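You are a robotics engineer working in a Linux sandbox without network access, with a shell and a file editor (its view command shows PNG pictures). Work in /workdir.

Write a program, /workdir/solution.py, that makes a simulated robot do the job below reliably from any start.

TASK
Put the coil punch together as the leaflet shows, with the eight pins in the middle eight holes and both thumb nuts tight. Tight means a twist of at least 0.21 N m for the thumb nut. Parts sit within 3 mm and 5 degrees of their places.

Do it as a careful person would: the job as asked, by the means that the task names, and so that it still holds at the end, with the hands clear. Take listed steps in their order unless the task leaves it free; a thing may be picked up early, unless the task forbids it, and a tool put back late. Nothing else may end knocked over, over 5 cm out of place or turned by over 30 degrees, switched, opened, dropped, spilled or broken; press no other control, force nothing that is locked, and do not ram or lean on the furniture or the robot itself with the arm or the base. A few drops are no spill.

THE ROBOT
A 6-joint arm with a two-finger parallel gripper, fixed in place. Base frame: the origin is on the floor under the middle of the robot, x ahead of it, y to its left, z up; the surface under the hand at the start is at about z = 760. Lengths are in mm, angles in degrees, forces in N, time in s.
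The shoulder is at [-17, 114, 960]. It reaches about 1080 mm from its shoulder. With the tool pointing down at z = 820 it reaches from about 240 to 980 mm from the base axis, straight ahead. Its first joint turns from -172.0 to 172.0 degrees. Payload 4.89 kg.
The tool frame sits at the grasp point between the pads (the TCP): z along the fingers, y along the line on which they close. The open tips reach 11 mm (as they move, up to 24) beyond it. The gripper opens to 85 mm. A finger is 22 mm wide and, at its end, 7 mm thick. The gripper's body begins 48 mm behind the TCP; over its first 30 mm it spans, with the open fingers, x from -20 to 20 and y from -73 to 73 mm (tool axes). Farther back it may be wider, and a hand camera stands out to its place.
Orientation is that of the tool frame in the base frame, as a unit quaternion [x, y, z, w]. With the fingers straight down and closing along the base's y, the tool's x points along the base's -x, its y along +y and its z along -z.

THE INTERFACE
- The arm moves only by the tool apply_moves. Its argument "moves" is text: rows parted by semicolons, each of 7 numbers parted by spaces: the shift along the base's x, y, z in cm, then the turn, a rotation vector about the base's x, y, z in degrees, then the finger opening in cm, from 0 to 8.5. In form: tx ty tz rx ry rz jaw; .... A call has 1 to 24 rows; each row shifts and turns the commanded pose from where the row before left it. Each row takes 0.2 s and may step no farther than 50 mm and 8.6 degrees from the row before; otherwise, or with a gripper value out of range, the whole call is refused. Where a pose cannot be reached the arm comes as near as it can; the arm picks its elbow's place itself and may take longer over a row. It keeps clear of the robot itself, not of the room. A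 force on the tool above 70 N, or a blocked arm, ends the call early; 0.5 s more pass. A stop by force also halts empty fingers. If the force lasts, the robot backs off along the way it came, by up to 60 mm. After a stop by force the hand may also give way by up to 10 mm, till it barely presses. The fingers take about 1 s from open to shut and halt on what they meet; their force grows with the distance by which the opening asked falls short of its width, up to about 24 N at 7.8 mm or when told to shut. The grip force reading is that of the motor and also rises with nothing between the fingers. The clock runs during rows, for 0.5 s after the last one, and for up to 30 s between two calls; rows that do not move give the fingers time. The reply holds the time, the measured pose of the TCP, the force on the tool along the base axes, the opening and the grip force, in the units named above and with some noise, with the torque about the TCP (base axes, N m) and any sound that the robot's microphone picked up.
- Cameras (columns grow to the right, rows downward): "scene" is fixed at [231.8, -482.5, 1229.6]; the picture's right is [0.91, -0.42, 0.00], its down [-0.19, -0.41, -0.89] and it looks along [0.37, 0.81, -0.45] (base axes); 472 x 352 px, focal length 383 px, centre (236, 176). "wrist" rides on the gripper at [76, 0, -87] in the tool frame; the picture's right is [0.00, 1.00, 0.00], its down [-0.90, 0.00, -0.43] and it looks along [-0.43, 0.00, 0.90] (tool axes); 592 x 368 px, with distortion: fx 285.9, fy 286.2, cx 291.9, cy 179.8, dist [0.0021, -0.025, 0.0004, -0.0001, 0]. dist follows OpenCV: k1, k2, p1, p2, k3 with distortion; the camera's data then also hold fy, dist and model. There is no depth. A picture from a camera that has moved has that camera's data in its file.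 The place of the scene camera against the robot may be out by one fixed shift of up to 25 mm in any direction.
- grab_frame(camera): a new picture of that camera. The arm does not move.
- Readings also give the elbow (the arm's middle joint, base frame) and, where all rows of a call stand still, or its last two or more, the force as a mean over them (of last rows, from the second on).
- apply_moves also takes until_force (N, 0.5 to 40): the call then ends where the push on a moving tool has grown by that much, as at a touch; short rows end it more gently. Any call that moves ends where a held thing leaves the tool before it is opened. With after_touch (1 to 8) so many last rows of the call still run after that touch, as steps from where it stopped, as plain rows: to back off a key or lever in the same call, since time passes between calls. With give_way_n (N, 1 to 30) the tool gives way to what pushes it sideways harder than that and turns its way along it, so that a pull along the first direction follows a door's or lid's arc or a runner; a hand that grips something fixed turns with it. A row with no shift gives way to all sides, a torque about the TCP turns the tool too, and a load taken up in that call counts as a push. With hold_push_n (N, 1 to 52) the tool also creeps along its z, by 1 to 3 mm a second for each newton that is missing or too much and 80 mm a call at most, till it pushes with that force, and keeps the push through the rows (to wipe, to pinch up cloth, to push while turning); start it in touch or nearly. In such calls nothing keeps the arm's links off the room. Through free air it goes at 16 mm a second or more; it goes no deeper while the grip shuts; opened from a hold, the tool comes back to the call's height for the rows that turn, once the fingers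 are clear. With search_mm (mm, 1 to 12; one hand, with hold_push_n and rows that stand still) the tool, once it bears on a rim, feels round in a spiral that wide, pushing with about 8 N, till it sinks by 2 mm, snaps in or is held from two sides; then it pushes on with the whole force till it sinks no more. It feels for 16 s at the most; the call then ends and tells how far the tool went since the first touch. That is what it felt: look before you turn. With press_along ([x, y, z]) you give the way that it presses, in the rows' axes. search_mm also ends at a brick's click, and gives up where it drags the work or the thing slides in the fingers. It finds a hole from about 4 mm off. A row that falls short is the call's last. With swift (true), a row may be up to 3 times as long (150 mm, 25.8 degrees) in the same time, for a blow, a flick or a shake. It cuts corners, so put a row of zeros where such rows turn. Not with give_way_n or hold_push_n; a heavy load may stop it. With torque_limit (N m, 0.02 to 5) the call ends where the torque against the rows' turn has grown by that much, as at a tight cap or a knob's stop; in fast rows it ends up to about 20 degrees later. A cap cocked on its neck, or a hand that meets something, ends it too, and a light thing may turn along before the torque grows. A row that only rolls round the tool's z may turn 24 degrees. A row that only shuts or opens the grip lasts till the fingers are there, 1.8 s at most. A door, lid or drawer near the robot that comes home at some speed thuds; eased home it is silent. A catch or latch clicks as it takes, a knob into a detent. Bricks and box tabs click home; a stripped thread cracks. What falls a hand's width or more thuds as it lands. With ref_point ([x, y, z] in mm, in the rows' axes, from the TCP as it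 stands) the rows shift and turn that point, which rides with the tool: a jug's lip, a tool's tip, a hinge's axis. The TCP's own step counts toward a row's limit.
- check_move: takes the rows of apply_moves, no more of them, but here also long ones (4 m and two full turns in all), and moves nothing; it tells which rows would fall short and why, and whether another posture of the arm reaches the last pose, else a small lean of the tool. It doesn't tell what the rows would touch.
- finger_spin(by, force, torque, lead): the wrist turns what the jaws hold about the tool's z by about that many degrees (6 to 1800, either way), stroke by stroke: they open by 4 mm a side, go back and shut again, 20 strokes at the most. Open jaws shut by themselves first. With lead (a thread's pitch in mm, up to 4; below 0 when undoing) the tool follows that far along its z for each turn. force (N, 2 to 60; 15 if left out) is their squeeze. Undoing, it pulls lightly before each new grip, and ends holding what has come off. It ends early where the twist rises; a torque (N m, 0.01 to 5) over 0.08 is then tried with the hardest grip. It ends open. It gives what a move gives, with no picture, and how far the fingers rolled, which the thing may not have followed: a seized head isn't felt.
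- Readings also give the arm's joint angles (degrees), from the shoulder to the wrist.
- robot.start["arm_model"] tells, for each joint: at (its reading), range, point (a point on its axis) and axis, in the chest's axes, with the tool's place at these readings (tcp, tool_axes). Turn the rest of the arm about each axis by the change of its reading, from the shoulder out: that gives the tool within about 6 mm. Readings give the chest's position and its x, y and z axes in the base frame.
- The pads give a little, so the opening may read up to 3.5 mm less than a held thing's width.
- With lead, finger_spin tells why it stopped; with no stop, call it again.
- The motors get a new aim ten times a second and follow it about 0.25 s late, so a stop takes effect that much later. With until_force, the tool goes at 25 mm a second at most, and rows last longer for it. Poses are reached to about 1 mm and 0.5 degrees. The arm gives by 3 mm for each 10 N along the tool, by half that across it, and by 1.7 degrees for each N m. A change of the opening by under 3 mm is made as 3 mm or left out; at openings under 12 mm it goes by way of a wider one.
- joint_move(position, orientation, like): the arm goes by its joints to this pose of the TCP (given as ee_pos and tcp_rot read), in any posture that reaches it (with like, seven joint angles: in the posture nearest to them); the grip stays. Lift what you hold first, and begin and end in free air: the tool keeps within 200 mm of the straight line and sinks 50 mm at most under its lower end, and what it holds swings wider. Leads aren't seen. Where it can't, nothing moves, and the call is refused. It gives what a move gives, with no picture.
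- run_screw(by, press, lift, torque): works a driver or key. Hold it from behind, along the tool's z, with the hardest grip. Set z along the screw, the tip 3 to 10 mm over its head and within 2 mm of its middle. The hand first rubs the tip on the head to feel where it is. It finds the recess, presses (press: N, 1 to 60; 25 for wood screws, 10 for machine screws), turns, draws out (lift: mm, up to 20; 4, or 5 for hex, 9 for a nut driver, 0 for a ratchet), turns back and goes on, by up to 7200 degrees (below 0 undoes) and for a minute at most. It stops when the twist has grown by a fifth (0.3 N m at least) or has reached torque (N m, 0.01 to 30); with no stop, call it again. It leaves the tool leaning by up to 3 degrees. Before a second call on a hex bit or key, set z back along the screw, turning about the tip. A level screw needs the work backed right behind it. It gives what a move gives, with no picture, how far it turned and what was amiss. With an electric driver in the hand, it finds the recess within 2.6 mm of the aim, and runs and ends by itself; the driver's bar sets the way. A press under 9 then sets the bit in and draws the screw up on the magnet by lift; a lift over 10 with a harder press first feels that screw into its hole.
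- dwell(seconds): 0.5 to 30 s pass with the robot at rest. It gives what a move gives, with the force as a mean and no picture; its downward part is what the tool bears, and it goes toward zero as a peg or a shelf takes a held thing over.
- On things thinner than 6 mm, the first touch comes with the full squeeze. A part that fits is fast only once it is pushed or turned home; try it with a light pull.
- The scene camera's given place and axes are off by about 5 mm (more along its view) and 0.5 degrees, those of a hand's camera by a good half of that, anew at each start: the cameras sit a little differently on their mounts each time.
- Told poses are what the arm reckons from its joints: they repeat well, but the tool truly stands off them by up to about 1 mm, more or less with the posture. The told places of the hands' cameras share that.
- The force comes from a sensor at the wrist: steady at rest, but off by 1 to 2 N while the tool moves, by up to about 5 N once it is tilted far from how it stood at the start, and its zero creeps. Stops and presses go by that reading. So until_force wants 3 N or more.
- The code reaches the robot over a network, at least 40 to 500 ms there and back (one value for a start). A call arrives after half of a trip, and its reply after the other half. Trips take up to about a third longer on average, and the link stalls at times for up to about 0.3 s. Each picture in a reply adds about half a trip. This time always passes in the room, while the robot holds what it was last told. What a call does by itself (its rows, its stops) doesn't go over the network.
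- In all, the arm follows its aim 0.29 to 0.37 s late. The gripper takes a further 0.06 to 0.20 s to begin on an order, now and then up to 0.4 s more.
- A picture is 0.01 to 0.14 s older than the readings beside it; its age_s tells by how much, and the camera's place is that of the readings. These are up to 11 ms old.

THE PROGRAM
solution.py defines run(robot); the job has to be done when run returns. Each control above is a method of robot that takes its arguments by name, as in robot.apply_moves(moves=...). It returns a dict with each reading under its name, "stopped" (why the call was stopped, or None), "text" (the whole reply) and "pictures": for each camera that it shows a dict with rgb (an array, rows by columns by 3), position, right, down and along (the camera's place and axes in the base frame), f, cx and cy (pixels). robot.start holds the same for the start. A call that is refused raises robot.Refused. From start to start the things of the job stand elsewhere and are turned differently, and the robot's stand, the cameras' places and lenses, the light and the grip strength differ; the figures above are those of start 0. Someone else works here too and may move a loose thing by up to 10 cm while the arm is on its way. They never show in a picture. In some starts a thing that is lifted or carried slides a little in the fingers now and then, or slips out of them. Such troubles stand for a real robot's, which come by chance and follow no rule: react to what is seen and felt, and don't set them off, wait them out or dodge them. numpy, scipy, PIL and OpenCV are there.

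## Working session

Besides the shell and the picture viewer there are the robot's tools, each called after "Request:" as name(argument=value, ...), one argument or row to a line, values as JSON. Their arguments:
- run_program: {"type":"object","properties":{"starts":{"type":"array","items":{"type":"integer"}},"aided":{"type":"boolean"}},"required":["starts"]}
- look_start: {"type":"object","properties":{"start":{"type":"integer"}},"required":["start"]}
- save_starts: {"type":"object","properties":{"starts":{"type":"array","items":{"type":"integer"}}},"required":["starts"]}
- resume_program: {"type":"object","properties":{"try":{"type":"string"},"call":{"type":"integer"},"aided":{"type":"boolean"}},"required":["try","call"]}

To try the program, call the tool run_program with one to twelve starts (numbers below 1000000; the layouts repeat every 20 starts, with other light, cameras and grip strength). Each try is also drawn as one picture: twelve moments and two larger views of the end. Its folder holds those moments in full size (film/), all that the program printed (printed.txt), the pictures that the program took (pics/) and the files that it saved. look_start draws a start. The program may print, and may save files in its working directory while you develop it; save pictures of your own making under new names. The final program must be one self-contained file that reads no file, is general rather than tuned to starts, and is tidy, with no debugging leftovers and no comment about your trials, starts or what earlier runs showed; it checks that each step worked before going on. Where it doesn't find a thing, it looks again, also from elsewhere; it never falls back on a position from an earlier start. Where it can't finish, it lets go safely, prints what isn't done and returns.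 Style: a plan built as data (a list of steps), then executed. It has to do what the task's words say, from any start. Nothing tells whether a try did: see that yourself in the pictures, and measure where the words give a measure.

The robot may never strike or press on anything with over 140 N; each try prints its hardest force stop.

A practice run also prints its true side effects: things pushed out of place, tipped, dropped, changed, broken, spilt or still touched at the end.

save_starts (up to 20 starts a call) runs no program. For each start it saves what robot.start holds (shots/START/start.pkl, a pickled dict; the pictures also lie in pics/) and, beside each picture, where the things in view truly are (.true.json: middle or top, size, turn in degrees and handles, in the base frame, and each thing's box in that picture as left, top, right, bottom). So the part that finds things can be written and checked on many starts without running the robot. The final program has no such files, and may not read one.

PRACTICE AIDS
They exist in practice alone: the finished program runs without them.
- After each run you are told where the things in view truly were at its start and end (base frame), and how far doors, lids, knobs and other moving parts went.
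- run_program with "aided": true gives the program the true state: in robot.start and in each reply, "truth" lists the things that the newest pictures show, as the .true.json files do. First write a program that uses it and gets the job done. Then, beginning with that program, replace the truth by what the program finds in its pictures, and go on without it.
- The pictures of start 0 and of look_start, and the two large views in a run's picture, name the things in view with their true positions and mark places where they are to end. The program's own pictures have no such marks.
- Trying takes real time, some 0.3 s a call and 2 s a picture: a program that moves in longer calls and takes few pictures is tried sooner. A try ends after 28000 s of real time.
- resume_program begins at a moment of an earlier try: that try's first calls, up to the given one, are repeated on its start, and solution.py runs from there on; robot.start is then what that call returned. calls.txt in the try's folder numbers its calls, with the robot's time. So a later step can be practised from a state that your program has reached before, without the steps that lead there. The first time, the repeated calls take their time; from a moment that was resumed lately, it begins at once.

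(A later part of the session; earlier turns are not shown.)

```bash
cd /workdir && sed -n 1,72p src/c_view.py; cat src/d1_find.py src/d2_hunt.py
```

```text
# ---------------------------------------------------------------- pictures

def told_pose(picture):
    T = np.eye(4)
    axes = np.array([picture["right"], picture["down"], picture["along"]], float).T
    T[:3, :3] = Rotation.from_matrix(axes).as_matrix()
    T[:3, 3] = picture["position"]
    return T


def ramp(value, low, high):
    return np.clip((value - low) / (high - low), 0, 1).astype(np.float32)


def sample(image, uv, how=cv2.INTER_LINEAR):
    """The image's values at a two-dimensional array of pixel positions."""
    uv = uv.astype(np.float32)
    return cv2.remap(image, uv[..., 0], uv[..., 1], how, borderMode=cv2.BORDER_REPLICATE)


class View:
    """A picture of the hand camera. `mount` is the camera's pose in the tool's frame."""

    def __init__(self, picture, tool, mount, opening):
        self.rgb = np.asarray(picture["rgb"], np.float32)
        self.tool, self.pose, self.opening = tool, tool @ mount, opening
        self.load = None        # what the fingers hold
        self.focal = np.array([picture["f"], picture.get("fy", picture["f"])])
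        self.centre = np.array([picture["cx"], picture["cy"]])
        self.dist = np.array(picture.get("dist", np.zeros(5)), float)

    @property
    def eye(self):
        return self.pose[:3, 3]

    def project(self, points):
        q = (points - self.eye) @ self.pose[:3, :3]
        depth = np.maximum(q[..., 2], 1e-3)
        x, y = np.clip(q[..., 0] / depth, -1.4, 1.4), np.clip(q[..., 1] / depth, -1.0, 1.0)
        k1, k2, p1, p2, k3 = self.dist
        r = x * x + y * y
        gain = 1 + r * (k1 + r * (k2 + r * k3))
        bent = np.stack([x * gain + 2 * p1 * x * y + p2 * (r + 2 * x * x),
                         y * gain + p1 * (r + 2 * y * y) + 2 * p2 * x * y], -1)
        return bent * self.focal + self.centre

    def inside(self, uv, margin=3):
        return ((uv > margin) & (uv < np.array(self.rgb.shape[1::-1]) - 1 - margin)).all(-1)

    def pixel(self, uv):
        """Row and column of the nearest pixels."""
        return np.clip(np.rint(uv[..., ::-1]), 0, np.array(self.rgb.shape[:2]) - 1).astype(np.int32)

    def rays(self, uv):
        lens = np.array([[self.focal[0], 0, self.centre[0]], [0, self.focal[1], self.centre[1]], [0, 0, 1]])
        flat = cv2.undistortPoints(np.asarray(uv, float).reshape(-1, 1, 2), lens, self.dist)[:, 0]
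        return np.c_[flat, np.ones(len(flat))] @ self.pose[:3, :3].T

    def on_level(self, uv, z):
        rays = self.rays(uv)
        return self.eye + rays * ((z - self.eye[2]) / np.minimum(rays[:, 2], -1e-3))[:, None]

    def shows(self, points, things=(), slack=0.8):
        """Which points lie in the picture, clear of the fingers, of their load and of these things."""
        seen = self.inside(self.project(points))
        covers = [(self.tool, hand(self.opening)[3:])]
        covers += [(thing.pose, thing.kind.solids) for thing in (self.load, *things) if thing]
        for T, solids in covers:
            seen[seen] = ~hidden(T, solids, self.eye, points[seen], slack)
        return seen

    def silhouette(self, T, solids, grow):
# ---------------------------------------------------------------- finding things

def bores(radius):
    return [Rod(x, 0, radius, (0, 1)) for x in (*HOLES, *POSTS)]


class Map:
    """Pictures laid out on a level plane, over a window of the table."""
    CELL = 2.0

    def __init__(self, views, low, high, leaflet):
        self.views, self.low, self.leaflet = views, np.array(low, float), leaflet
        axes = [np.arange(a, b, self.CELL) for a, b in zip(low, high)]
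        self.xy = grid(*axes).reshape(len(axes[0]), len(axes[1]), 2)

    @cached_property
    def weights(self):
        """How much each view counts in each cell: most where it looks straight down."""
        coarse = self.xy[::4, ::4]
        points = np.c_[coarse.reshape(-1, 2), np.full(coarse[..., 0].size, TABLE + 14)]
        out = []
        for view in self.views:
            rays = points - view.eye
            seen = view.shows(points, slack=4) & ~behind_leaflet(self.leaflet, view.eye, points)
            weight = seen * (rays[:, 2] ** 2 / (rays ** 2).sum(1)) ** 6 * (300 / rays[:, 2]) ** 2
            weight = weight.reshape(coarse.shape[:2]).astype(np.float32)
            weight = cv2.blur(cv2.erode(weight, np.ones((3, 3))), (2, 2))
            out.append(np.kron(weight, np.ones((4, 4), np.float32))[:len(self.xy), :self.xy.shape[1]])
        return out

    def layers(self, colour, height):
        """For each view that adds to the map: its weights, and the colour on the plane at that height."""
        points = np.dstack([self.xy, np.full(self.xy.shape[:2], TABLE + height)])
        for view, weight in zip(self.views, self.weights):
            if weight.any():
                window = ndimage.find_objects((weight > 0).astype(np.uint8))[0]
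                layer = np.zeros_like(weight)
                layer[window] = sample(view.colours[colour], view.project(points[window]))
                yield weight, layer

    def blend(self, colour, height):
        total = sum(weight * layer for weight, layer in self.layers(colour, height))
        return np.float32(total / (sum(self.weights) + 1e-9))

    def floor(self, things):
        """The points of bare table, and those with something on them that is none of these things."""
        xy = self.xy[::2, ::2].reshape(-1, 2)
        points = np.c_[xy, np.full(len(xy), TABLE + 2)]
        votes = np.zeros((len(xy), 3))
        for view, weight in zip(self.views, self.weights):
            weight = weight[::2, ::2].ravel()
            cells = np.flatnonzero(weight > 0)
            cells = cells[view.shows(points[cells], things, slack=5)]
            pixels = tuple(view.pixel(view.project(points[cells])).T)
            marked = np.maximum(view.colours["vivid"], view.colours["black"])[pixels]
            votes[cells] += weight[cells, None] * np.c_[view.colours["white"][pixels], marked, np.ones(len(cells))]
        for thing in things:
            votes[thing.covers(xy, 8)] = (1, 0, 1) if thing.pose[2, 3] < TABLE + 3 else 0
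        bare, foreign = (votes[:, :2] > 0.5 * votes[:, 2:]).T
        foreign = ndimage.binary_opening(foreign.reshape(self.xy[::2, ::2].shape[:2]), np.ones((2, 2))).ravel()
        return xy[bare], xy[foreign], xy[votes[:, 2] > 0]

    def stencil(self, kind, yaw):
        """Adds up the colour where the kind has it, and takes off what lies around."""
        offsets = span(kind.radius + 14, self.CELL)
        xy, T = grid(offsets, offsets).reshape(len(offsets), -1, 2), pose(yaw=yaw)
        on = under(T, kind.solids, xy)
        off = under(T, kind.solids, xy, 13) & ~under(T, kind.solids, xy, 5)
        if kind.bare:
            on, off = on & ~under(T, kind.bare, xy), off | under(T, kind.bare, xy, -3)
        if kind.colour == "hole":
            on, off = under(T, bores(3), xy), under(T, [Box(both(112), both(14), (0, 1))], xy) & ~under(T, bores(5.5), xy)
        return np.float32(on / on.sum() - off / off.sum())

    def candidates(self, kind, taken, count):
        """The likeliest poses of a kind, away from the things already known."""
        layer = self.blend(kind.colour, kind.rests[0] + kind.level)
        for thing in taken:
            layer[thing.covers(self.xy, 4)] = 0
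        yaws = np.arange(*kind.yaws) if not kind.is_round else kind.yaws
        best, heading = np.full(layer.shape, -1, np.float32), np.zeros(layer.shape)
        for yaw in yaws:
            score = cv2.filter2D(layer, -1, self.stencil(kind, yaw), borderType=cv2.BORDER_CONSTANT)
            heading[score > best] = yaw
            best = np.maximum(best, score)
        for _ in range(count):
            cell = np.unravel_index(best.argmax(), best.shape)
            if best[cell] < 0.25:
                return
            yield pose(*self.xy[cell], TABLE, heading[cell]), float(best[cell])
            best[np.linalg.norm(self.xy - self.xy[cell], axis=-1) < 25] = 0

    def best_views(self, kind, T):
        points = apply(T, kind.skin[::7])
        merit = [view.shows(points, slack=2).mean() ** 3 / np.linalg.norm(view.eye - T[:3, 3]) ** 3
                 for view in self.views]
        return [self.views[i] for i in np.argsort(merit)[::-1][:2] if merit[i] > 0.4 * max(merit)]

    def find(self, kind, taken=(), count=1, like=None):
        """Up to `count` things of a kind, each confirmed by its edges. They carry what the thing `like` carries."""
        found = []
        for T, score in self.candidates(kind, taken, count + 2):
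            views = self.best_views(kind, T)
            flips = (0, 180) if kind in (STRIPPER, CARRIER, BASE) else (0,)
            guesses = [T @ pose(z=rest, yaw=flip) for rest in kind.rests for flip in flips] if views else []
            fits = [measure(views, kind, guess, 10, 5, like.riders_at(guess) if like else (), 2) for guess in guesses]
            fit = max(fits, key=lambda f: f.support, default=None)
            if fit and fit.good(0.45):
                fit.pose[2, 3] = TABLE + min(kind.rests, key=lambda rest: abs(TABLE + rest - fit.pose[2, 3]))
                found.append((fit.support * score, Thing(kind, fit.pose)))
        things = []
        for _, thing in sorted(found, key=lambda entry: -entry[0]):
            if len(things) < count and all(apart(thing.pose, other.pose) > kind.radius for other in things):
                things.append(thing)
        return things


def behind_leaflet(leaflet, eye, points, margin=12):
    """Which points the leaflet hides from the eye, or has right behind them."""
    back = inv(leaflet.pose @ turn(x=90 - SHEET_LEAN))
    eye, points = apply(back, eye), apply(back, points)
    share = eye[2] / (eye[2] - points[:, 2] + 1e-9)
    x, y, _ = (eye + (points - eye) * share[:, None]).T
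    return ((share > 0) & (share < 1.02) & (abs(x) < SHEET_SIZE[0] / 2 + margin)
            & (y > 0) & (y < SHEET_SIZE[1] + margin))



# ---------------------------------------------------------------- finding fallen things

def ring(x, y, z):
    return np.array([(a, b, z) for a in np.atleast_1d(x) for b in np.atleast_1d(y)], float)


def slab_marks(length, width, z):
    """Points just inside the rim of a coloured slab, and points just outside."""
    def rim(grow):
        return np.vstack([ring(np.linspace(-length, length, 7) * (1 - 3 / length), both(width + grow), z),
                          ring(both(length + grow), np.linspace(-width, width, 3) * (1 - 3 / width), z)])
    return rim(-3), rim(6)


def drum_marks(radius, levels):
    return tuple(np.vstack([circle(0, 0, z, r, 8)[:, :3] for z in levels]) for r in (radius - 3, radius + 8))


def tilts(pitches, rolls=(0,)):
    return [turn(x=roll) @ turn(y=pitch) for pitch in pitches for roll in rolls]


# For each part: points with its colour (the first one near its middle) and without, and the attitudes to try.
BORES = np.r_[HOLES[5], np.delete(HOLES, (5, 8)), POSTS]
MARKS = {
    TRAY: (np.vstack([ring(0, 0, 5), slab_marks(74, 56, 14)[0], ring(0, (-66, -74, -80), 22)]),
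           np.vstack([slab_marks(74, 56, 14)[1], ring(0, (66, 74, 80), 22)]), tilts(span(30, 15), span(30, 15)), 5),
    STOP: (*[np.vstack([ring(0, 0, 12)] * inner + [points[:, [1, 0, 2]]])
             for inner, points in zip((1, 0), slab_marks(28, 10, 12))], tilts((0, 45, 90), span(30, 15)), 10),
    STRIPPER: (ring(BORES, 0, 6), np.vstack([ring(BORES + 6.35, 0, 6), ring(BORES[::2], both(9), 6),
                                             ring([HOLES[8]] * 3, 0, 6)]), tilts(span(40, 5)), 2),
    CARRIER: (*[np.vstack([ring(0, 0, 8)] * inner + [points])
                for inner, points in zip((1, 0), slab_marks(115, 17, 8))], tilts(span(40, 5)), 2.5),
    BAR: (*[np.vstack([ring(0, 0, 17)] * inner + [points])
            for inner, points in zip((1, 0), slab_marks(115, 14, 17))], tilts(span(40, 5)), 2.5),
    SPRING: (*[np.vstack([ring(0, 0, 12)] * inner + [points])
               for inner, points in zip((1, 0), drum_marks(8.5, (4, 21)))], tilts((0, 45, 90)), 20),
    NUT: (*[np.vstack([ring(9, 0, 10)] * inner + [points])
            for inner, points in zip((1, 0), drum_marks(14.7, (10,)))], tilts(range(0, 181, 36)), 30),
    PIN: (np.vstack([ring(0, 0, z) for z in (25, 3, 8, 14, 19, 31, 37, 43, 48)] + [ring(0, both(2.5), 46)]),
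          np.vstack([ring(0, both(7), z) for z in (3, 14, 25, 35)] + [ring(0, both(10), 46)]
                    + [ring(0, 0, z) for z in (-6, -10, 57, 61)]), tilts(np.arange(26.5, 150, 12)), 6),
}

SWAPS = {PIN: [(0, 180, 0)], NUT: [(0, 180, 0)], STOP: [(0, 90, 0)], STRIPPER: [(0, 0, 180)],
         CARRIER: [(0, 0, 180)], BAR: [(180, 0, 0)]}


class Space:
    """How well several views agree on the colour of a kind, in the cells of the space over a window of the table."""
    CELL = np.array([2.0, 2.0, 3.0])

    def __init__(self, views, kind, known, middle, half, height):
        self.kind, self.low = kind, np.r_[np.subtract(middle, half), TABLE]
        size = np.r_[np.multiply(half, (2, 2)), height]
        axes = [np.arange(*limits) for limits in zip(self.low, self.low + size, self.CELL)]
        points = grid(*axes)
        layers = [self.layer(view, known) for view in views]
        cells = np.flatnonzero(sum(self.read(view, layer, points) > 0.15 for view, layer in zip(views, layers)) > 1)
        points, total, count = points[cells], 0, 0
        for view, layer in zip(views, layers):
            colour = self.read(view, layer, points)
            seen = colour >= 0
            seen[seen] = view.shows(points[seen], [thing for thing in known if thing.kind.colour != "print"], -0.5)
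            total, count = total + seen * np.sqrt(abs(colour) + 0.02), count + seen
        self.value = np.zeros([len(axis) for axis in axes], np.float32)
        self.value.flat[cells] = (total / np.maximum(count, 2)) ** 2

    def layer(self, view, known):
        """The colour in a view, damped on known things that have it too, and -1 on the fingers and the leaflet."""
        layer = cv2.GaussianBlur(view.colours[self.kind.colour], (0, 0), 0.7)
        for thing in known:
            alike = thing.kind.solids if thing.kind.colour == self.kind.colour else thing.kind.glints * (self.kind is PIN)
            if alike:
                layer[view.silhouette(thing.pose, alike, 1.5)] *= 0.2
            if thing.kind.colour == "print":
                layer[view.silhouette(thing.pose, thing.kind.solids, 8)] = -1
        return np.where(view.fingers, -1, layer)

    @staticmethod
    def read(view, layer, points):
        uv = view.project(points)
        return np.where(view.inside(uv), layer[tuple(view.pixel(uv).T)], -1)

    def guesses(self, places, each):
        """The poses that explain the colour best: for some places, a few that differ in their turn."""
        inner, outer, attitudes, step = MARKS[self.kind]
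        cells = np.argwhere(self.value > 0.55)
        cells = cells[np.argsort(-self.value[tuple(cells.T)] * np.random.uniform(0.7, 1, len(cells)))[:8000]]
        turns = [pose(yaw=yaw) @ attitude for attitude in attitudes for yaw in np.arange(0, 360, step)]
        pad = np.ceil((self.kind.radius + 45) / self.CELL).astype(int)
        value = np.pad(self.value, np.c_[pad, pad])
        strides = np.array(value.strides) // value.itemsize
        marks, at = np.vstack([inner, outer]) - inner[0], (cells + pad) @ strides
        weights = np.float32(np.r_[np.full(len(inner), 1 / len(inner)), np.full(len(outer), -1 / len(outer))])
        scores = np.array([value.ravel()[at[:, None] + np.rint(apply(T, marks) / self.CELL).astype(int) @ strides] @ weights
                           for T in turns])
        points, found = self.low + cells * self.CELL, []
        axes = np.array([T[:3, 2] if self.kind.is_round else T[:3, :3].ravel() / 2 ** 0.5 for T in turns])
        for _ in range(places):
            if not scores.size or scores.max() < 0.25:
                break
            near = np.linalg.norm(points - points[scores.max(0).argmax()], axis=1) < 18
            local, least = scores[:, near], 0.75 * scores.max()
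            scores[:, near] = 0
            for _ in range(each):
                which, where = np.unravel_index(local.argmax(), local.shape)
                if local[which, where] > least:
                    found.append(shifted(turns[which] @ pose(*-inner[0]), points[near][where]))
                    local[np.linalg.norm(axes - axes[which], axis=1) < 0.45] = 0
        return found


def solid_at(things, points, grow):
    """Which points lie inside these things."""
    inside = np.zeros(len(points), bool)
    for thing in things:
        local = apply(inv(thing.pose), points)
        for solid in thing.kind.solids:
            inside |= solid.holds(local, grow)
    return inside


def fit_freely(views, kind, T, others):
    """Fits all freedoms of a thing that lies roughly at a pose, or in another attitude that looks much the same."""
    spin = 0 if kind.is_round else 1
    if kind.is_long:
        T = sweep(views, kind, T, (8, 3, 8, 0, 4, 2), others, kind.middle)
        T = sweep(views, kind, T, (2, 4, 4, 36, 1, 1), others, kind.middle)
    elif kind is not PIN:
        T = sweep(views, kind, T, (5, 4, 6, 12, 14, 10 * spin), others, kind.middle)
    alike = [T] + [nudged(T, (0, 0, 0, *swap), kind.middle) for swap in SWAPS.get(kind, ())]
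    fits = [trace_pin(views, T, (2.5, 2.5, 3, 14, 6), others) if kind is PIN
            else refine(views, kind, T, (3, 3, 3, 6, 6, 6 * spin), others, kind.middle) for T in alike]
    return max(fits, key=lambda fit: fit.support)


def hunt(views, kind, known, middle, half, height):
    """Fits at different places, the best first, for a thing that may lie in any attitude and on anything."""
    fits = []
    for T in Space(views, kind, known, middle, half, height).guesses(5, 4):
        others = [thing for thing in known if apart(thing.pose, T) < thing.kind.radius + kind.radius + 80]
        nearest = sorted(views, key=lambda view: apart(view.tool, T))[:4]
        fit = fit_freely(nearest, kind, T, others)
        skin = apply(fit.pose, kind.skin)
        if skin[:, 2].min() > TABLE + 4 and not solid_at(others, skin - (0, 0, 3), 1).any():
            fit.support *= 0.8
        if fit.good(0.35, 30) and skin[:, 2].min() > TABLE - 4 and solid_at(others, skin, -1.5).mean() < 0.1:
            fits.append(fit)
    fits.sort(key=lambda fit: -fit.support * fit.count ** 0.2)
    middles = [fit.pose @ kind.middle for fit in fits]
    return [fit for i, fit in enumerate(fits) if all(apart(middles[i], better) > 30 for better in middles[:i])]
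```

```bash
cd /workdir && cat src/e_arm.py src/f_bench.py
```

```text
# ---------------------------------------------------------------- the arm

class Chain:
    """The arm's kinematics, to tell in advance which poses it reaches."""

    def __init__(self, start):
        model, used = start["arm_model"], [0, 1, 3, 4, 5, 6]
        chest = np.eye(4)
        chest[:3, :3], chest[:3, 3] = np.array(start["chest axes"]).T, start["chest position"]
        self.home = np.array(model["at"])[used]
        self.limits = np.array(model["range"])[used] + [8, -8]
        self.limits[2, 0] += 12
        self.points = apply(chest, np.array(model["point"])[used])
        self.axes = np.array(model["axis"])[used] @ chest[:3, :3].T
        tool = np.eye(4)
        tool[:3, :3], tool[:3, 3] = np.array(model["tool_axes"]).T, model["tcp"]
        self.tool = chest @ tool

    def forward(self, joints):
        """The tool's pose, and the points and axes of the joints."""
        T, points, axes = np.eye(4), [], []
        for point, axis, angle in zip(self.points, self.axes, joints - self.home):
            points.append(apply(T, point))
            axes.append(T[:3, :3] @ axis)
            step = turn(*axis * angle)
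            step[:3, 3] = point - step[:3, :3] @ point
            T = T @ step
        return T @ self.tool, np.array(points), np.array(axes)

    def azimuth(self, T):
        return np.degrees(np.arctan2(*(T[:2, 3] - self.points[0, :2])[::-1]))

    def solve(self, T):
        """The joints for a pose, elbow up and with room to spare, or None."""
        joints = self.home.copy()
        swing = self.azimuth(T) - self.azimuth(self.tool)
        joints[0] += swing
        joints[5] += swing - wrap(yaw_of(T) - yaw_of(self.tool))
        for _ in range(25):
            now, points, axes = self.forward(joints)
            miss = np.r_[T[:3, 3] - now[:3, 3], 300 * np.radians(rotvec(T[:3, :3] @ now[:3, :3].T))]
            if np.linalg.norm(miss) < 0.5:
                joints[5] = wrap(joints[5])
                within = (joints > self.limits[:, 0]) & (joints < self.limits[:, 1])
                return joints if within.all() else None
            J = np.r_[np.cross(axes, now[:3, 3] - points).T, 300 * axes.T]
            step = np.degrees(np.linalg.solve(J.T @ J + 100 * np.eye(6), J.T @ miss))
            joints += step / max(1, abs(step).max() / 25)
            joints[2] = max(joints[2], 5)
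        return None

    def between(self, A, B, step, swing):
        """Poses from A to B. The tool turns the way round that its last joint allows."""
        yaw = wrap(yaw_of(B) - yaw_of(A))
        if abs(yaw) > 10:
            rolls = [wrap(self.home[5] + self.azimuth(T) - self.azimuth(self.tool) - yaw_of(T) + yaw_of(self.tool))
                     if joints is None else joints[5] for T in (A, B) for joints in [self.solve(T)]]
            wanted = self.azimuth(B) - self.azimuth(A) - (rolls[1] - rolls[0])
            yaw += 360 * np.round((wanted - yaw) / 360)
        lean = rotvec(pose(yaw=-yaw) @ B @ inv(A))
        shift = B[:3, 3] - A[:3, 3]
        n = int(max(1, np.ceil(np.linalg.norm(shift) / step), np.ceil(np.hypot(yaw, np.linalg.norm(lean)) / swing)))
        poses = [pose(yaw=s * yaw) @ turn(*s * lean) @ A for s in np.arange(1, n + 1) / n]
        for i, T in enumerate(poses):
            T[:3, 3] = A[:3, 3] + shift * (i + 1) / n
        return poses

    def through(self, start, goals, step=40.0):
        poses = [start]
        for goal in goals:
            poses += self.between(poses[-1], goal, step, 8.0)
        return poses[1:]

    def reaches(self, *poses):
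        return all(self.solve(T) is not None for T in poses)

    def drawn_in(self, T, distance):
        """The pose, that much nearer to the robot."""
        outward = np.r_[T[:2, 3] - self.points[0, :2], 0]
        return shifted(T, -distance * outward / np.linalg.norm(outward))

    def within_reach(self, T):
        """The nearest pose toward the robot that the arm reaches."""
        nearer = (self.drawn_in(T, distance) for distance in range(0, 300, 15))
        return next((near for near in nearer if self.reaches(near)), T)


class Arm:
    """Moves the tool to poses, and takes pictures."""

    def __init__(self, robot):
        self.robot, self.chain = robot, Chain(robot.start)
        self.read(robot.start)
        self.aim, self.jaw = self.pose, min(self.opening, 85.0)
        self.mount = inv(self.pose) @ told_pose(robot.start["pictures"]["wrist"])

    def read(self, reply):
        self.reply = reply
        self.pose = np.eye(4)
        self.pose[:3, :3] = Rotation.from_quat(reply["tcp_rot"]).as_matrix()
        self.pose[:3, 3] = reply["ee_pos"]
        self.force, self.torque = np.array(reply["wrist_force"]), np.array(reply["wrist_torque"])
        self.opening = reply["width"]

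    def rows(self, poses):
        steps = [np.r_[(B[:3, 3] - A[:3, 3]) / 10, rotvec(B @ inv(A)), self.jaw / 10]
                 for A, B in zip([self.aim] + poses, poses)]
        return "; ".join(" ".join(f"{value:.4f}" for value in step) for step in steps)

    def can_follow(self, poses):
        some = poses[::-1][::len(poses) // 24 + 1][::-1]
        return not self.robot.check_move(moves=self.rows(some)).get("would fall short")

    def follow(self, poses, jaw=None, rest=0, **options):
        """Runs through the poses, a row each. Tells whether it got to the end."""
        self.jaw = self.jaw if jaw is None else float(np.clip(jaw, 0, 85))
        poses = poses + [poses[-1] if poses else self.aim] * rest
        for first in range(0, len(poses), 24):
            some = poses[first:first + 24]
            self.read(self.robot.apply_moves(moves=self.rows(some), **options))
            self.aim = some[-1]
            miss = six_of(inv(self.aim) @ self.pose)
            if self.reply["stopped"] or np.linalg.norm(miss[:3]) > 12 or np.linalg.norm(miss[3:]) > 3:
                self.aim = self.pose
                return False
        return True

    def move(self, *goals, step=40.0, **options):
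        return self.follow(self.chain.through(self.aim, goals, step), **options)

    def rise(self, height, **options):
        return self.move(raised(self.aim, height), **options)

    def grip(self, opening):
        self.follow([], jaw=opening, rest=3)

    def spin(self, **options):
        """Turns what the fingers hold, stroke by stroke. Gives the reason if it ends early."""
        self.read(self.robot.finger_spin(**options))
        self.aim, self.jaw = self.pose, self.opening
        return self.reply["stopped"]

    def settle(self, goal, point=(0, 0, 0), across=0.6, height=1.0, heading=1.0):
        """Brings a point of the tool's frame to where the goal has it, within these tolerances.

        The arm ignores tiny corrections, and lands a little differently after each larger one. So it
        steps aside and comes back, aiming off by its mean error, till it happens to land well.
        """
        self.move(goal)
        errors = []
        for _ in range(10):
            if (abs(rotvec(goal @ inv(self.pose))) < (0.45, 0.45, heading)).all():
                break
            errors.append(rotvec(self.pose @ inv(self.aim)))
            aim = turn(*-np.mean(errors, axis=0)) @ goal
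            aim[:3, 3] = self.aim[:3, 3]
            self.follow([aim @ pose(yaw=1.2), aim], rest=1)
        errors = []
        for attempt in range(24):
            miss = apply(goal, point) - apply(self.pose, point)
            if np.hypot(*miss[:2]) < across * (1 + attempt / 20) and abs(miss[2]) < height * (1 + attempt / 20):
                break
            errors.append(self.aim[:3, 3] + miss)
            aim = self.aim.copy()
            aim[:3, 3] = np.mean(errors, axis=0)
            self.follow([shifted(aim, [1.5, 1.5, 1.5]), aim], rest=1)

    def view(self):
        picture = self.robot.grab_frame(camera="wrist")["pictures"]["wrist"]
        return View(picture, self.pose, self.mount, self.opening)

# ---------------------------------------------------------------- the bench

STOCK = {BASE: 1, TRAY: 1, BLOCK: 1, CARRIER: 1, STRIPPER: 1, BAR: 1, STOP: 1, NUT: 2, SPRING: 2}


class Bench:
    """What is known of the table: the leaflet, the things of the job, bare cloth and foreign things."""

    def __init__(self, leaflet):
        self.leaflet, self.things = leaflet, []
        self.bare, self.foreign = np.zeros((0, 2)), np.zeros((0, 2))

    def all_of(self, *kinds):
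        return [thing for thing in self.things if thing.kind in kinds]

    @property
    def base(self):
        return self.all_of(BASE)[0]

    def loose(self, *kinds):
        return [thing for thing in self.all_of(*kinds) if thing not in self.base.riders]

    def others(self, thing):
        """The things that may hide a part of this one."""
        return [other for other in self.things * (thing.kind is not STUD)
                if other is not thing and apart(other.pose, thing.pose) < other.kind.radius + thing.kind.radius + 80]

    def add(self, thing):
        self.things.append(thing)
        if thing.kind is BLOCK:
            thing.riders = [Thing(PIN, thing.pose @ pose(x, y, 4)) for x, y in NESTS]
            self.things += thing.riders

    def empty_nests(self):
        block = self.all_of(BLOCK)[0]
        nests = [block.pose @ pose(x, y, 4) for x, y in NESTS]
        return [nest for nest in nests if all(apart(nest, pin.pose) > 10 for pin in block.riders)]

    def detach(self, thing):
        for other in self.things:
            other.riders = [rider for rider in other.riders if rider is not thing]

    def take_stock(self, chart):
        """Adds the things that are still missing, and tells whether all are there now."""
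        for kind, count in STOCK.items():
            missing = count - len(self.all_of(kind))
            for thing in chart.find(kind, self.things, missing) if missing else ():
                self.add(thing)
        return all(len(self.all_of(kind)) == count for kind, count in STOCK.items())

    def note_floor(self, chart):
        bare, foreign, seen = chart.floor(self.things)
        if len(seen):
            fresh = cKDTree(seen)
            self.bare, self.foreign = (np.vstack([old[fresh.query(old)[0] > 3], new])
                                       for old, new in ((self.bare, bare), (self.foreign, foreign)))

    def obstacles(self, without=()):
        points = [thing.skin for thing in self.things + [self.leaflet] if thing not in without]
        points += [np.c_[self.foreign, np.full(len(self.foreign), TABLE + z)] for z in (4, 12, 20)]
        return cKDTree(np.vstack(points), balanced_tree=False)

    def room(self, things):
        """A function that tells how far points are from these things, from foreign ones and from the cloth's edge."""
        low, high, cell = self.bare.min(0) - 60, self.bare.max(0) + 60, 4.0
        shape = tuple(((high - low) / cell).astype(int) + 1)

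        def cells(points):
            return tuple(np.moveaxis(np.clip(np.rint((points[..., :2] - low) / cell), 0, np.array(shape) - 1), -1, 0)
                         .astype(int))

        free = np.zeros(shape, bool)
        free[cells(self.bare)] = True
        free = ndimage.binary_closing(free, iterations=5)
        for points in [self.foreign, self.leaflet.skin] + [thing.skin for thing in things]:
            free[cells(points)] = False
        distance = cell * ndimage.distance_transform_edt(free)
        return lambda points: distance[cells(points)]


def gap(obstacles, points, poses, most=30.0):
    """How near these points of the tool's frame come to an obstacle, at any of the poses."""
    moved = np.vstack([apply(T, points) for T in poses])
    return min(most, obstacles.query(moved, distance_upper_bound=most)[0].min())


def headroom(obstacles, points):
    """How far these points are above the obstacles right under them."""
    low = points[points[:, 2] < points[:, 2].min() + 130]
    near = obstacles.data[obstacles.query_ball_point(low.mean(0), 220)]
    pairs = cKDTree(low[:, :2]).sparse_distance_matrix(cKDTree(near[:, :2]), 3.6, output_type="ndarray")
    return (low[pairs["i"], 2] - near[pairs["j"], 2]).min(initial=30)


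# ---------------------------------------------------------------- room for the tray

FRONT = pose(y=-133)        # where the tray stands, in the base's frame, before it is slid in
CORRIDOR = Kind("way of the tray", [Box(both(74), (-190, -70), (0, 1)), Box(both(26), (-220, -190), (0, 1))])
SLEDGE = Kind("underside of the base", [Box(both(125), both(65), (0, 1))])
DRAG_RADIUS = 105.0         # how far from its middle the friction under the base acts


def dragged(T, post, shift):
    """The poses through which the base goes while one of its posts is pulled along."""
    poses, count = [T], int(np.ceil(np.linalg.norm(shift) / 15))
    step = np.asarray(shift) / count
    for _ in range(count):
        T = poses[-1]
        x, y, _ = lever = T[:3, :3] @ (post, ROW, 0)
        swing = np.degrees((x * step[1] - y * step[0]) / (DRAG_RADIUS ** 2 + lever @ lever))
        poses.append(pose(*T[:3, 3] + lever + step, yaw_of(T) + swing) @ pose(-post, -ROW))
    return poses


def drag_plans(start, room):
    """Series of pulls on the base that leave room before its slot, as (cost, pulls, poses passed)."""
    rim = SLEDGE.footprint[(abs(SLEDGE.footprint[:, :2]) > (117, 57)).any(1)]
    least = np.minimum(room(apply(start, rim)) - 4, 20)
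    plans = [(0.0, [], [start])]
    for wanted in (12, 28, 28):
        yield sorted((plan for plan in plans if room(apply(plan[2][-1], CORRIDOR.footprint)).min() >= wanted),
                     key=lambda plan: plan[0])
        longer = []
        for cost, pulls, passed in plans:
            for post, heading in grid(POSTS, np.arange(0, 360, 30)):
                for length in (30, 60, 100, 150):
                    shift = pose(yaw=heading)[:3, 0] * length
                    poses = dragged(passed[-1], post, shift)
                    if any((room(apply(T, rim)) < least).any() for T in poses):
                        break
                    longer.append((cost + length, pulls + [(post, shift)], passed + poses))
        plans = longer


# ---------------------------------------------------------------- grips

@dataclass(eq=False)
class Grip:
    tool: np.ndarray        # the tool's pose in the part's frame
    width: float
    opening: float          # before taking and after letting go
    cost: float


def grips(width, tips, spots=((0, 0),), yaws=(0, 180), leans=(0,), room=12.0, cost=0.0, cants=(0,), lying=SAME):
    """Grips with the fingertips at that height, for a part that lies so. At yaw 0 the fingers close along y.

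    A lean turns the hand about that line; a cant tilts the line itself.
    """
    found = []
    for (x, y), yaw, lean, cant in product(spots, yaws, leans, cants):
        height = tips + 5 + 11 * np.sin(np.radians(abs(lean))) + (width + room) / 2 * np.sin(np.radians(abs(cant)))
        tool = pose(x, y, height, yaw) @ DOWN @ turn(x=cant) @ turn(y=lean) @ pose(z=5 - fingertip(width))
        found.append(Grip(inv(lying) @ tool, width, width + room, cost + abs(lean) / 5 + abs(cant)))
    return found


def turns(yaws, reversible=None):
    flips = [SAME] + ([nudged(SAME, (0, 0, 0, 180, 0, 0), reversible.middle)] if reversible else [])
    return [flip @ pose(yaw=yaw) for flip in flips for yaw in yaws]


ROUND = tuple(range(0, 360, 20))
LEANS = (0, -15, 15, -30, 30, -45, 45, -60, 60)
CANTS = (-10, 10, -20, 20)
HANDLE, MIDDLE, ASIDE = [(0, -72.5)], [(0, 0), (-20, 0), (20, 0)], [(0, 0), (0, -9), (0, 9)]
ALONG = MIDDLE + [(x, 0) for x in (-45, 45, -70, 70)]

# For each part: the turns that leave it the same, and the grips to fit it with.
TURNS = {TRAY: [SAME], STOP: turns((0, 180), STOP), STRIPPER: [SAME], CARRIER: [SAME], BAR: turns((0, 180)),
         SPRING: turns(ROUND, SPRING), NUT: turns(ROUND), PIN: turns(ROUND)}
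GRIPS = {TRAY: grips(13, 9, HANDLE, (-90,), room=16) + grips(13, 9, HANDLE, (90,), room=16, cost=15),
         STOP: grips(20, 5, yaws=(90, -90)),
         STRIPPER: grips(34, -1) + grips(34, 1.2, cost=10), CARRIER: grips(34, 1.2),
         BAR: grips(28, 8, [(25, 0)], (180,)) + grips(28, 8, [(-25, 0)], (0,)) + grips(28, 8, cost=10),
         SPRING: grips(18, 13, yaws=ROUND[::2]), NUT: grips(30, 3, yaws=ROUND[::2]),
         PIN: grips(11, 42.5, [(3, 0)], (180,)) + grips(11, 42.5, [(3, 0)], (0,), cost=5)}

# How a small part lies on its side, and the leaning grips with which it can be stood up from there.
LYING = {PIN: PIN.tipped(86.5), SPRING: SPRING.tipped(90), STOP: STOP.tipped(90), NUT: NUT.tipped(90)}
RIGHTING = {PIN: grips(11, 0.5, [(17.5, 0)], (180,), (-15, -20), room=9, lying=LYING[PIN]),
            SPRING: grips(17, 1, [(2, 0)], (180,), (-30,), lying=LYING[SPRING]),
            STOP: grips(56, 1, [(4, 0)], (180,), (-30,), lying=LYING[STOP]),
            NUT: grips(30, 3, [(5, 0)], (180,), (-30,), lying=LYING[NUT])}

# The grips that merely move a part.
MOVING_GRIPS = {
    TRAY: grips(13, 9, HANDLE, (90, -90), LEANS, room=16)
    + grips(3, 7, [(73, 0), (-73, 0), (73, 35), (-73, 35), (73, -35), (-73, -35)], (90, -90), LEANS, 18, 8)
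    + grips(3, 7, [(0, 55), (50, 55), (-50, 55), (45, -55), (-45, -55)], (0, 180), LEANS, 18, 8),
    STOP: grips(20, 5, yaws=(90, -90), leans=LEANS) + grips(56, 5, leans=LEANS, cost=6) + RIGHTING[STOP]
    + grips(56, 5, [(-6, 0), (6, 0)], cost=9) + grips(56, 5, [(-6, 0), (6, 0)], cost=9, lying=LYING[STOP])
    + grips(20, 8, [(0, 0), (0, -18), (0, 18)], (90, -90), LEANS[:5], cost=6, lying=LYING[STOP]),
    STRIPPER: grips(34, 1.2, MIDDLE, leans=LEANS) + grips(34, -7, MIDDLE, leans=LEANS, cants=CANTS)
    + grips(34, 1.2, ALONG[3:], leans=LEANS[:5], cost=15),
    CARRIER: grips(34, 1.2, MIDDLE, leans=LEANS) + grips(34, -3, MIDDLE, leans=LEANS, cants=CANTS)
    + grips(34, 1.2, ALONG[3:], leans=LEANS[:5], cost=15),
    BAR: grips(28, 8, MIDDLE, leans=LEANS) + grips(28, 2, MIDDLE, leans=LEANS, cants=CANTS)
    + grips(28, 8, ALONG[3:], leans=LEANS[:5], cost=15),
    SPRING: grips(18, 7, yaws=(0,), leans=LEANS) + grips(18, 7, [(-7, 0), (7, 0)], (0,), cost=9) + RIGHTING[SPRING]
    + grips(17, 2, leans=LEANS[:5], room=9, lying=LYING[SPRING])
    + grips(25, 2, ASIDE, (90, -90), room=9, cost=5, lying=LYING[SPRING]),
    NUT: grips(30, 3, yaws=(0,), leans=LEANS) + RIGHTING[NUT] + grips(30, 5, leans=LEANS[:5], lying=LYING[NUT])
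    + grips(30, 1, [(-2, 0)], (180,), (-30,), lying=NUT.tipped(180)) + grips(30, 2, yaws=(0,), lying=NUT.tipped(180)),
    PIN: RIGHTING[PIN] + grips(11, 0.5, [(17.5, 0), (25, 0)], room=8, cost=4, lying=LYING[PIN])
    + grips(6, 0.5, [(0, 0), (-15, 0), (-25, 0)], room=8, cost=8, lying=LYING[PIN])
    + grips(51, 0.3, ASIDE, (90, -90), room=10, cost=15, lying=LYING[PIN])
    + grips(11, -5, [(19, 0)], leans=LEANS[3:], room=9, lying=LYING[PIN])
    + grips(6, -6, [(0, 0), (-16, 0)], leans=LEANS[3:], room=9, cost=4, lying=LYING[PIN])}
POST_GRIPS = grips(8, 57, room=24)


def squared_up(kind, T):
    """A fitted pose, made exact where the thing rests flat on the table or the deck. Round things have x downward."""
    if kind.is_round:
        T = T @ pose(yaw=np.degrees(np.arctan2(-T[2, 1], -T[2, 0])))
    restings = [SAME, LYING.get(kind, SAME), NUT.tipped(180) if kind is NUT else SAME]
    ground, resting = min(((T @ same @ inv(resting), resting) for resting in restings for same in TURNS[kind]),
                          key=lambda pair: round(tilt_of(pair[0])))
    if tilt_of(ground) > (2.5 if kind.radius > 50 else 9):
        return T
    x, y, z = ground[:3, 3]
    level = min(np.add(TABLE, (*kind.rests, DECK)), key=lambda level: abs(level - z))
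    return pose(x, y, level if abs(level - z) < 3.5 else z, yaw_of(ground)) @ resting
```

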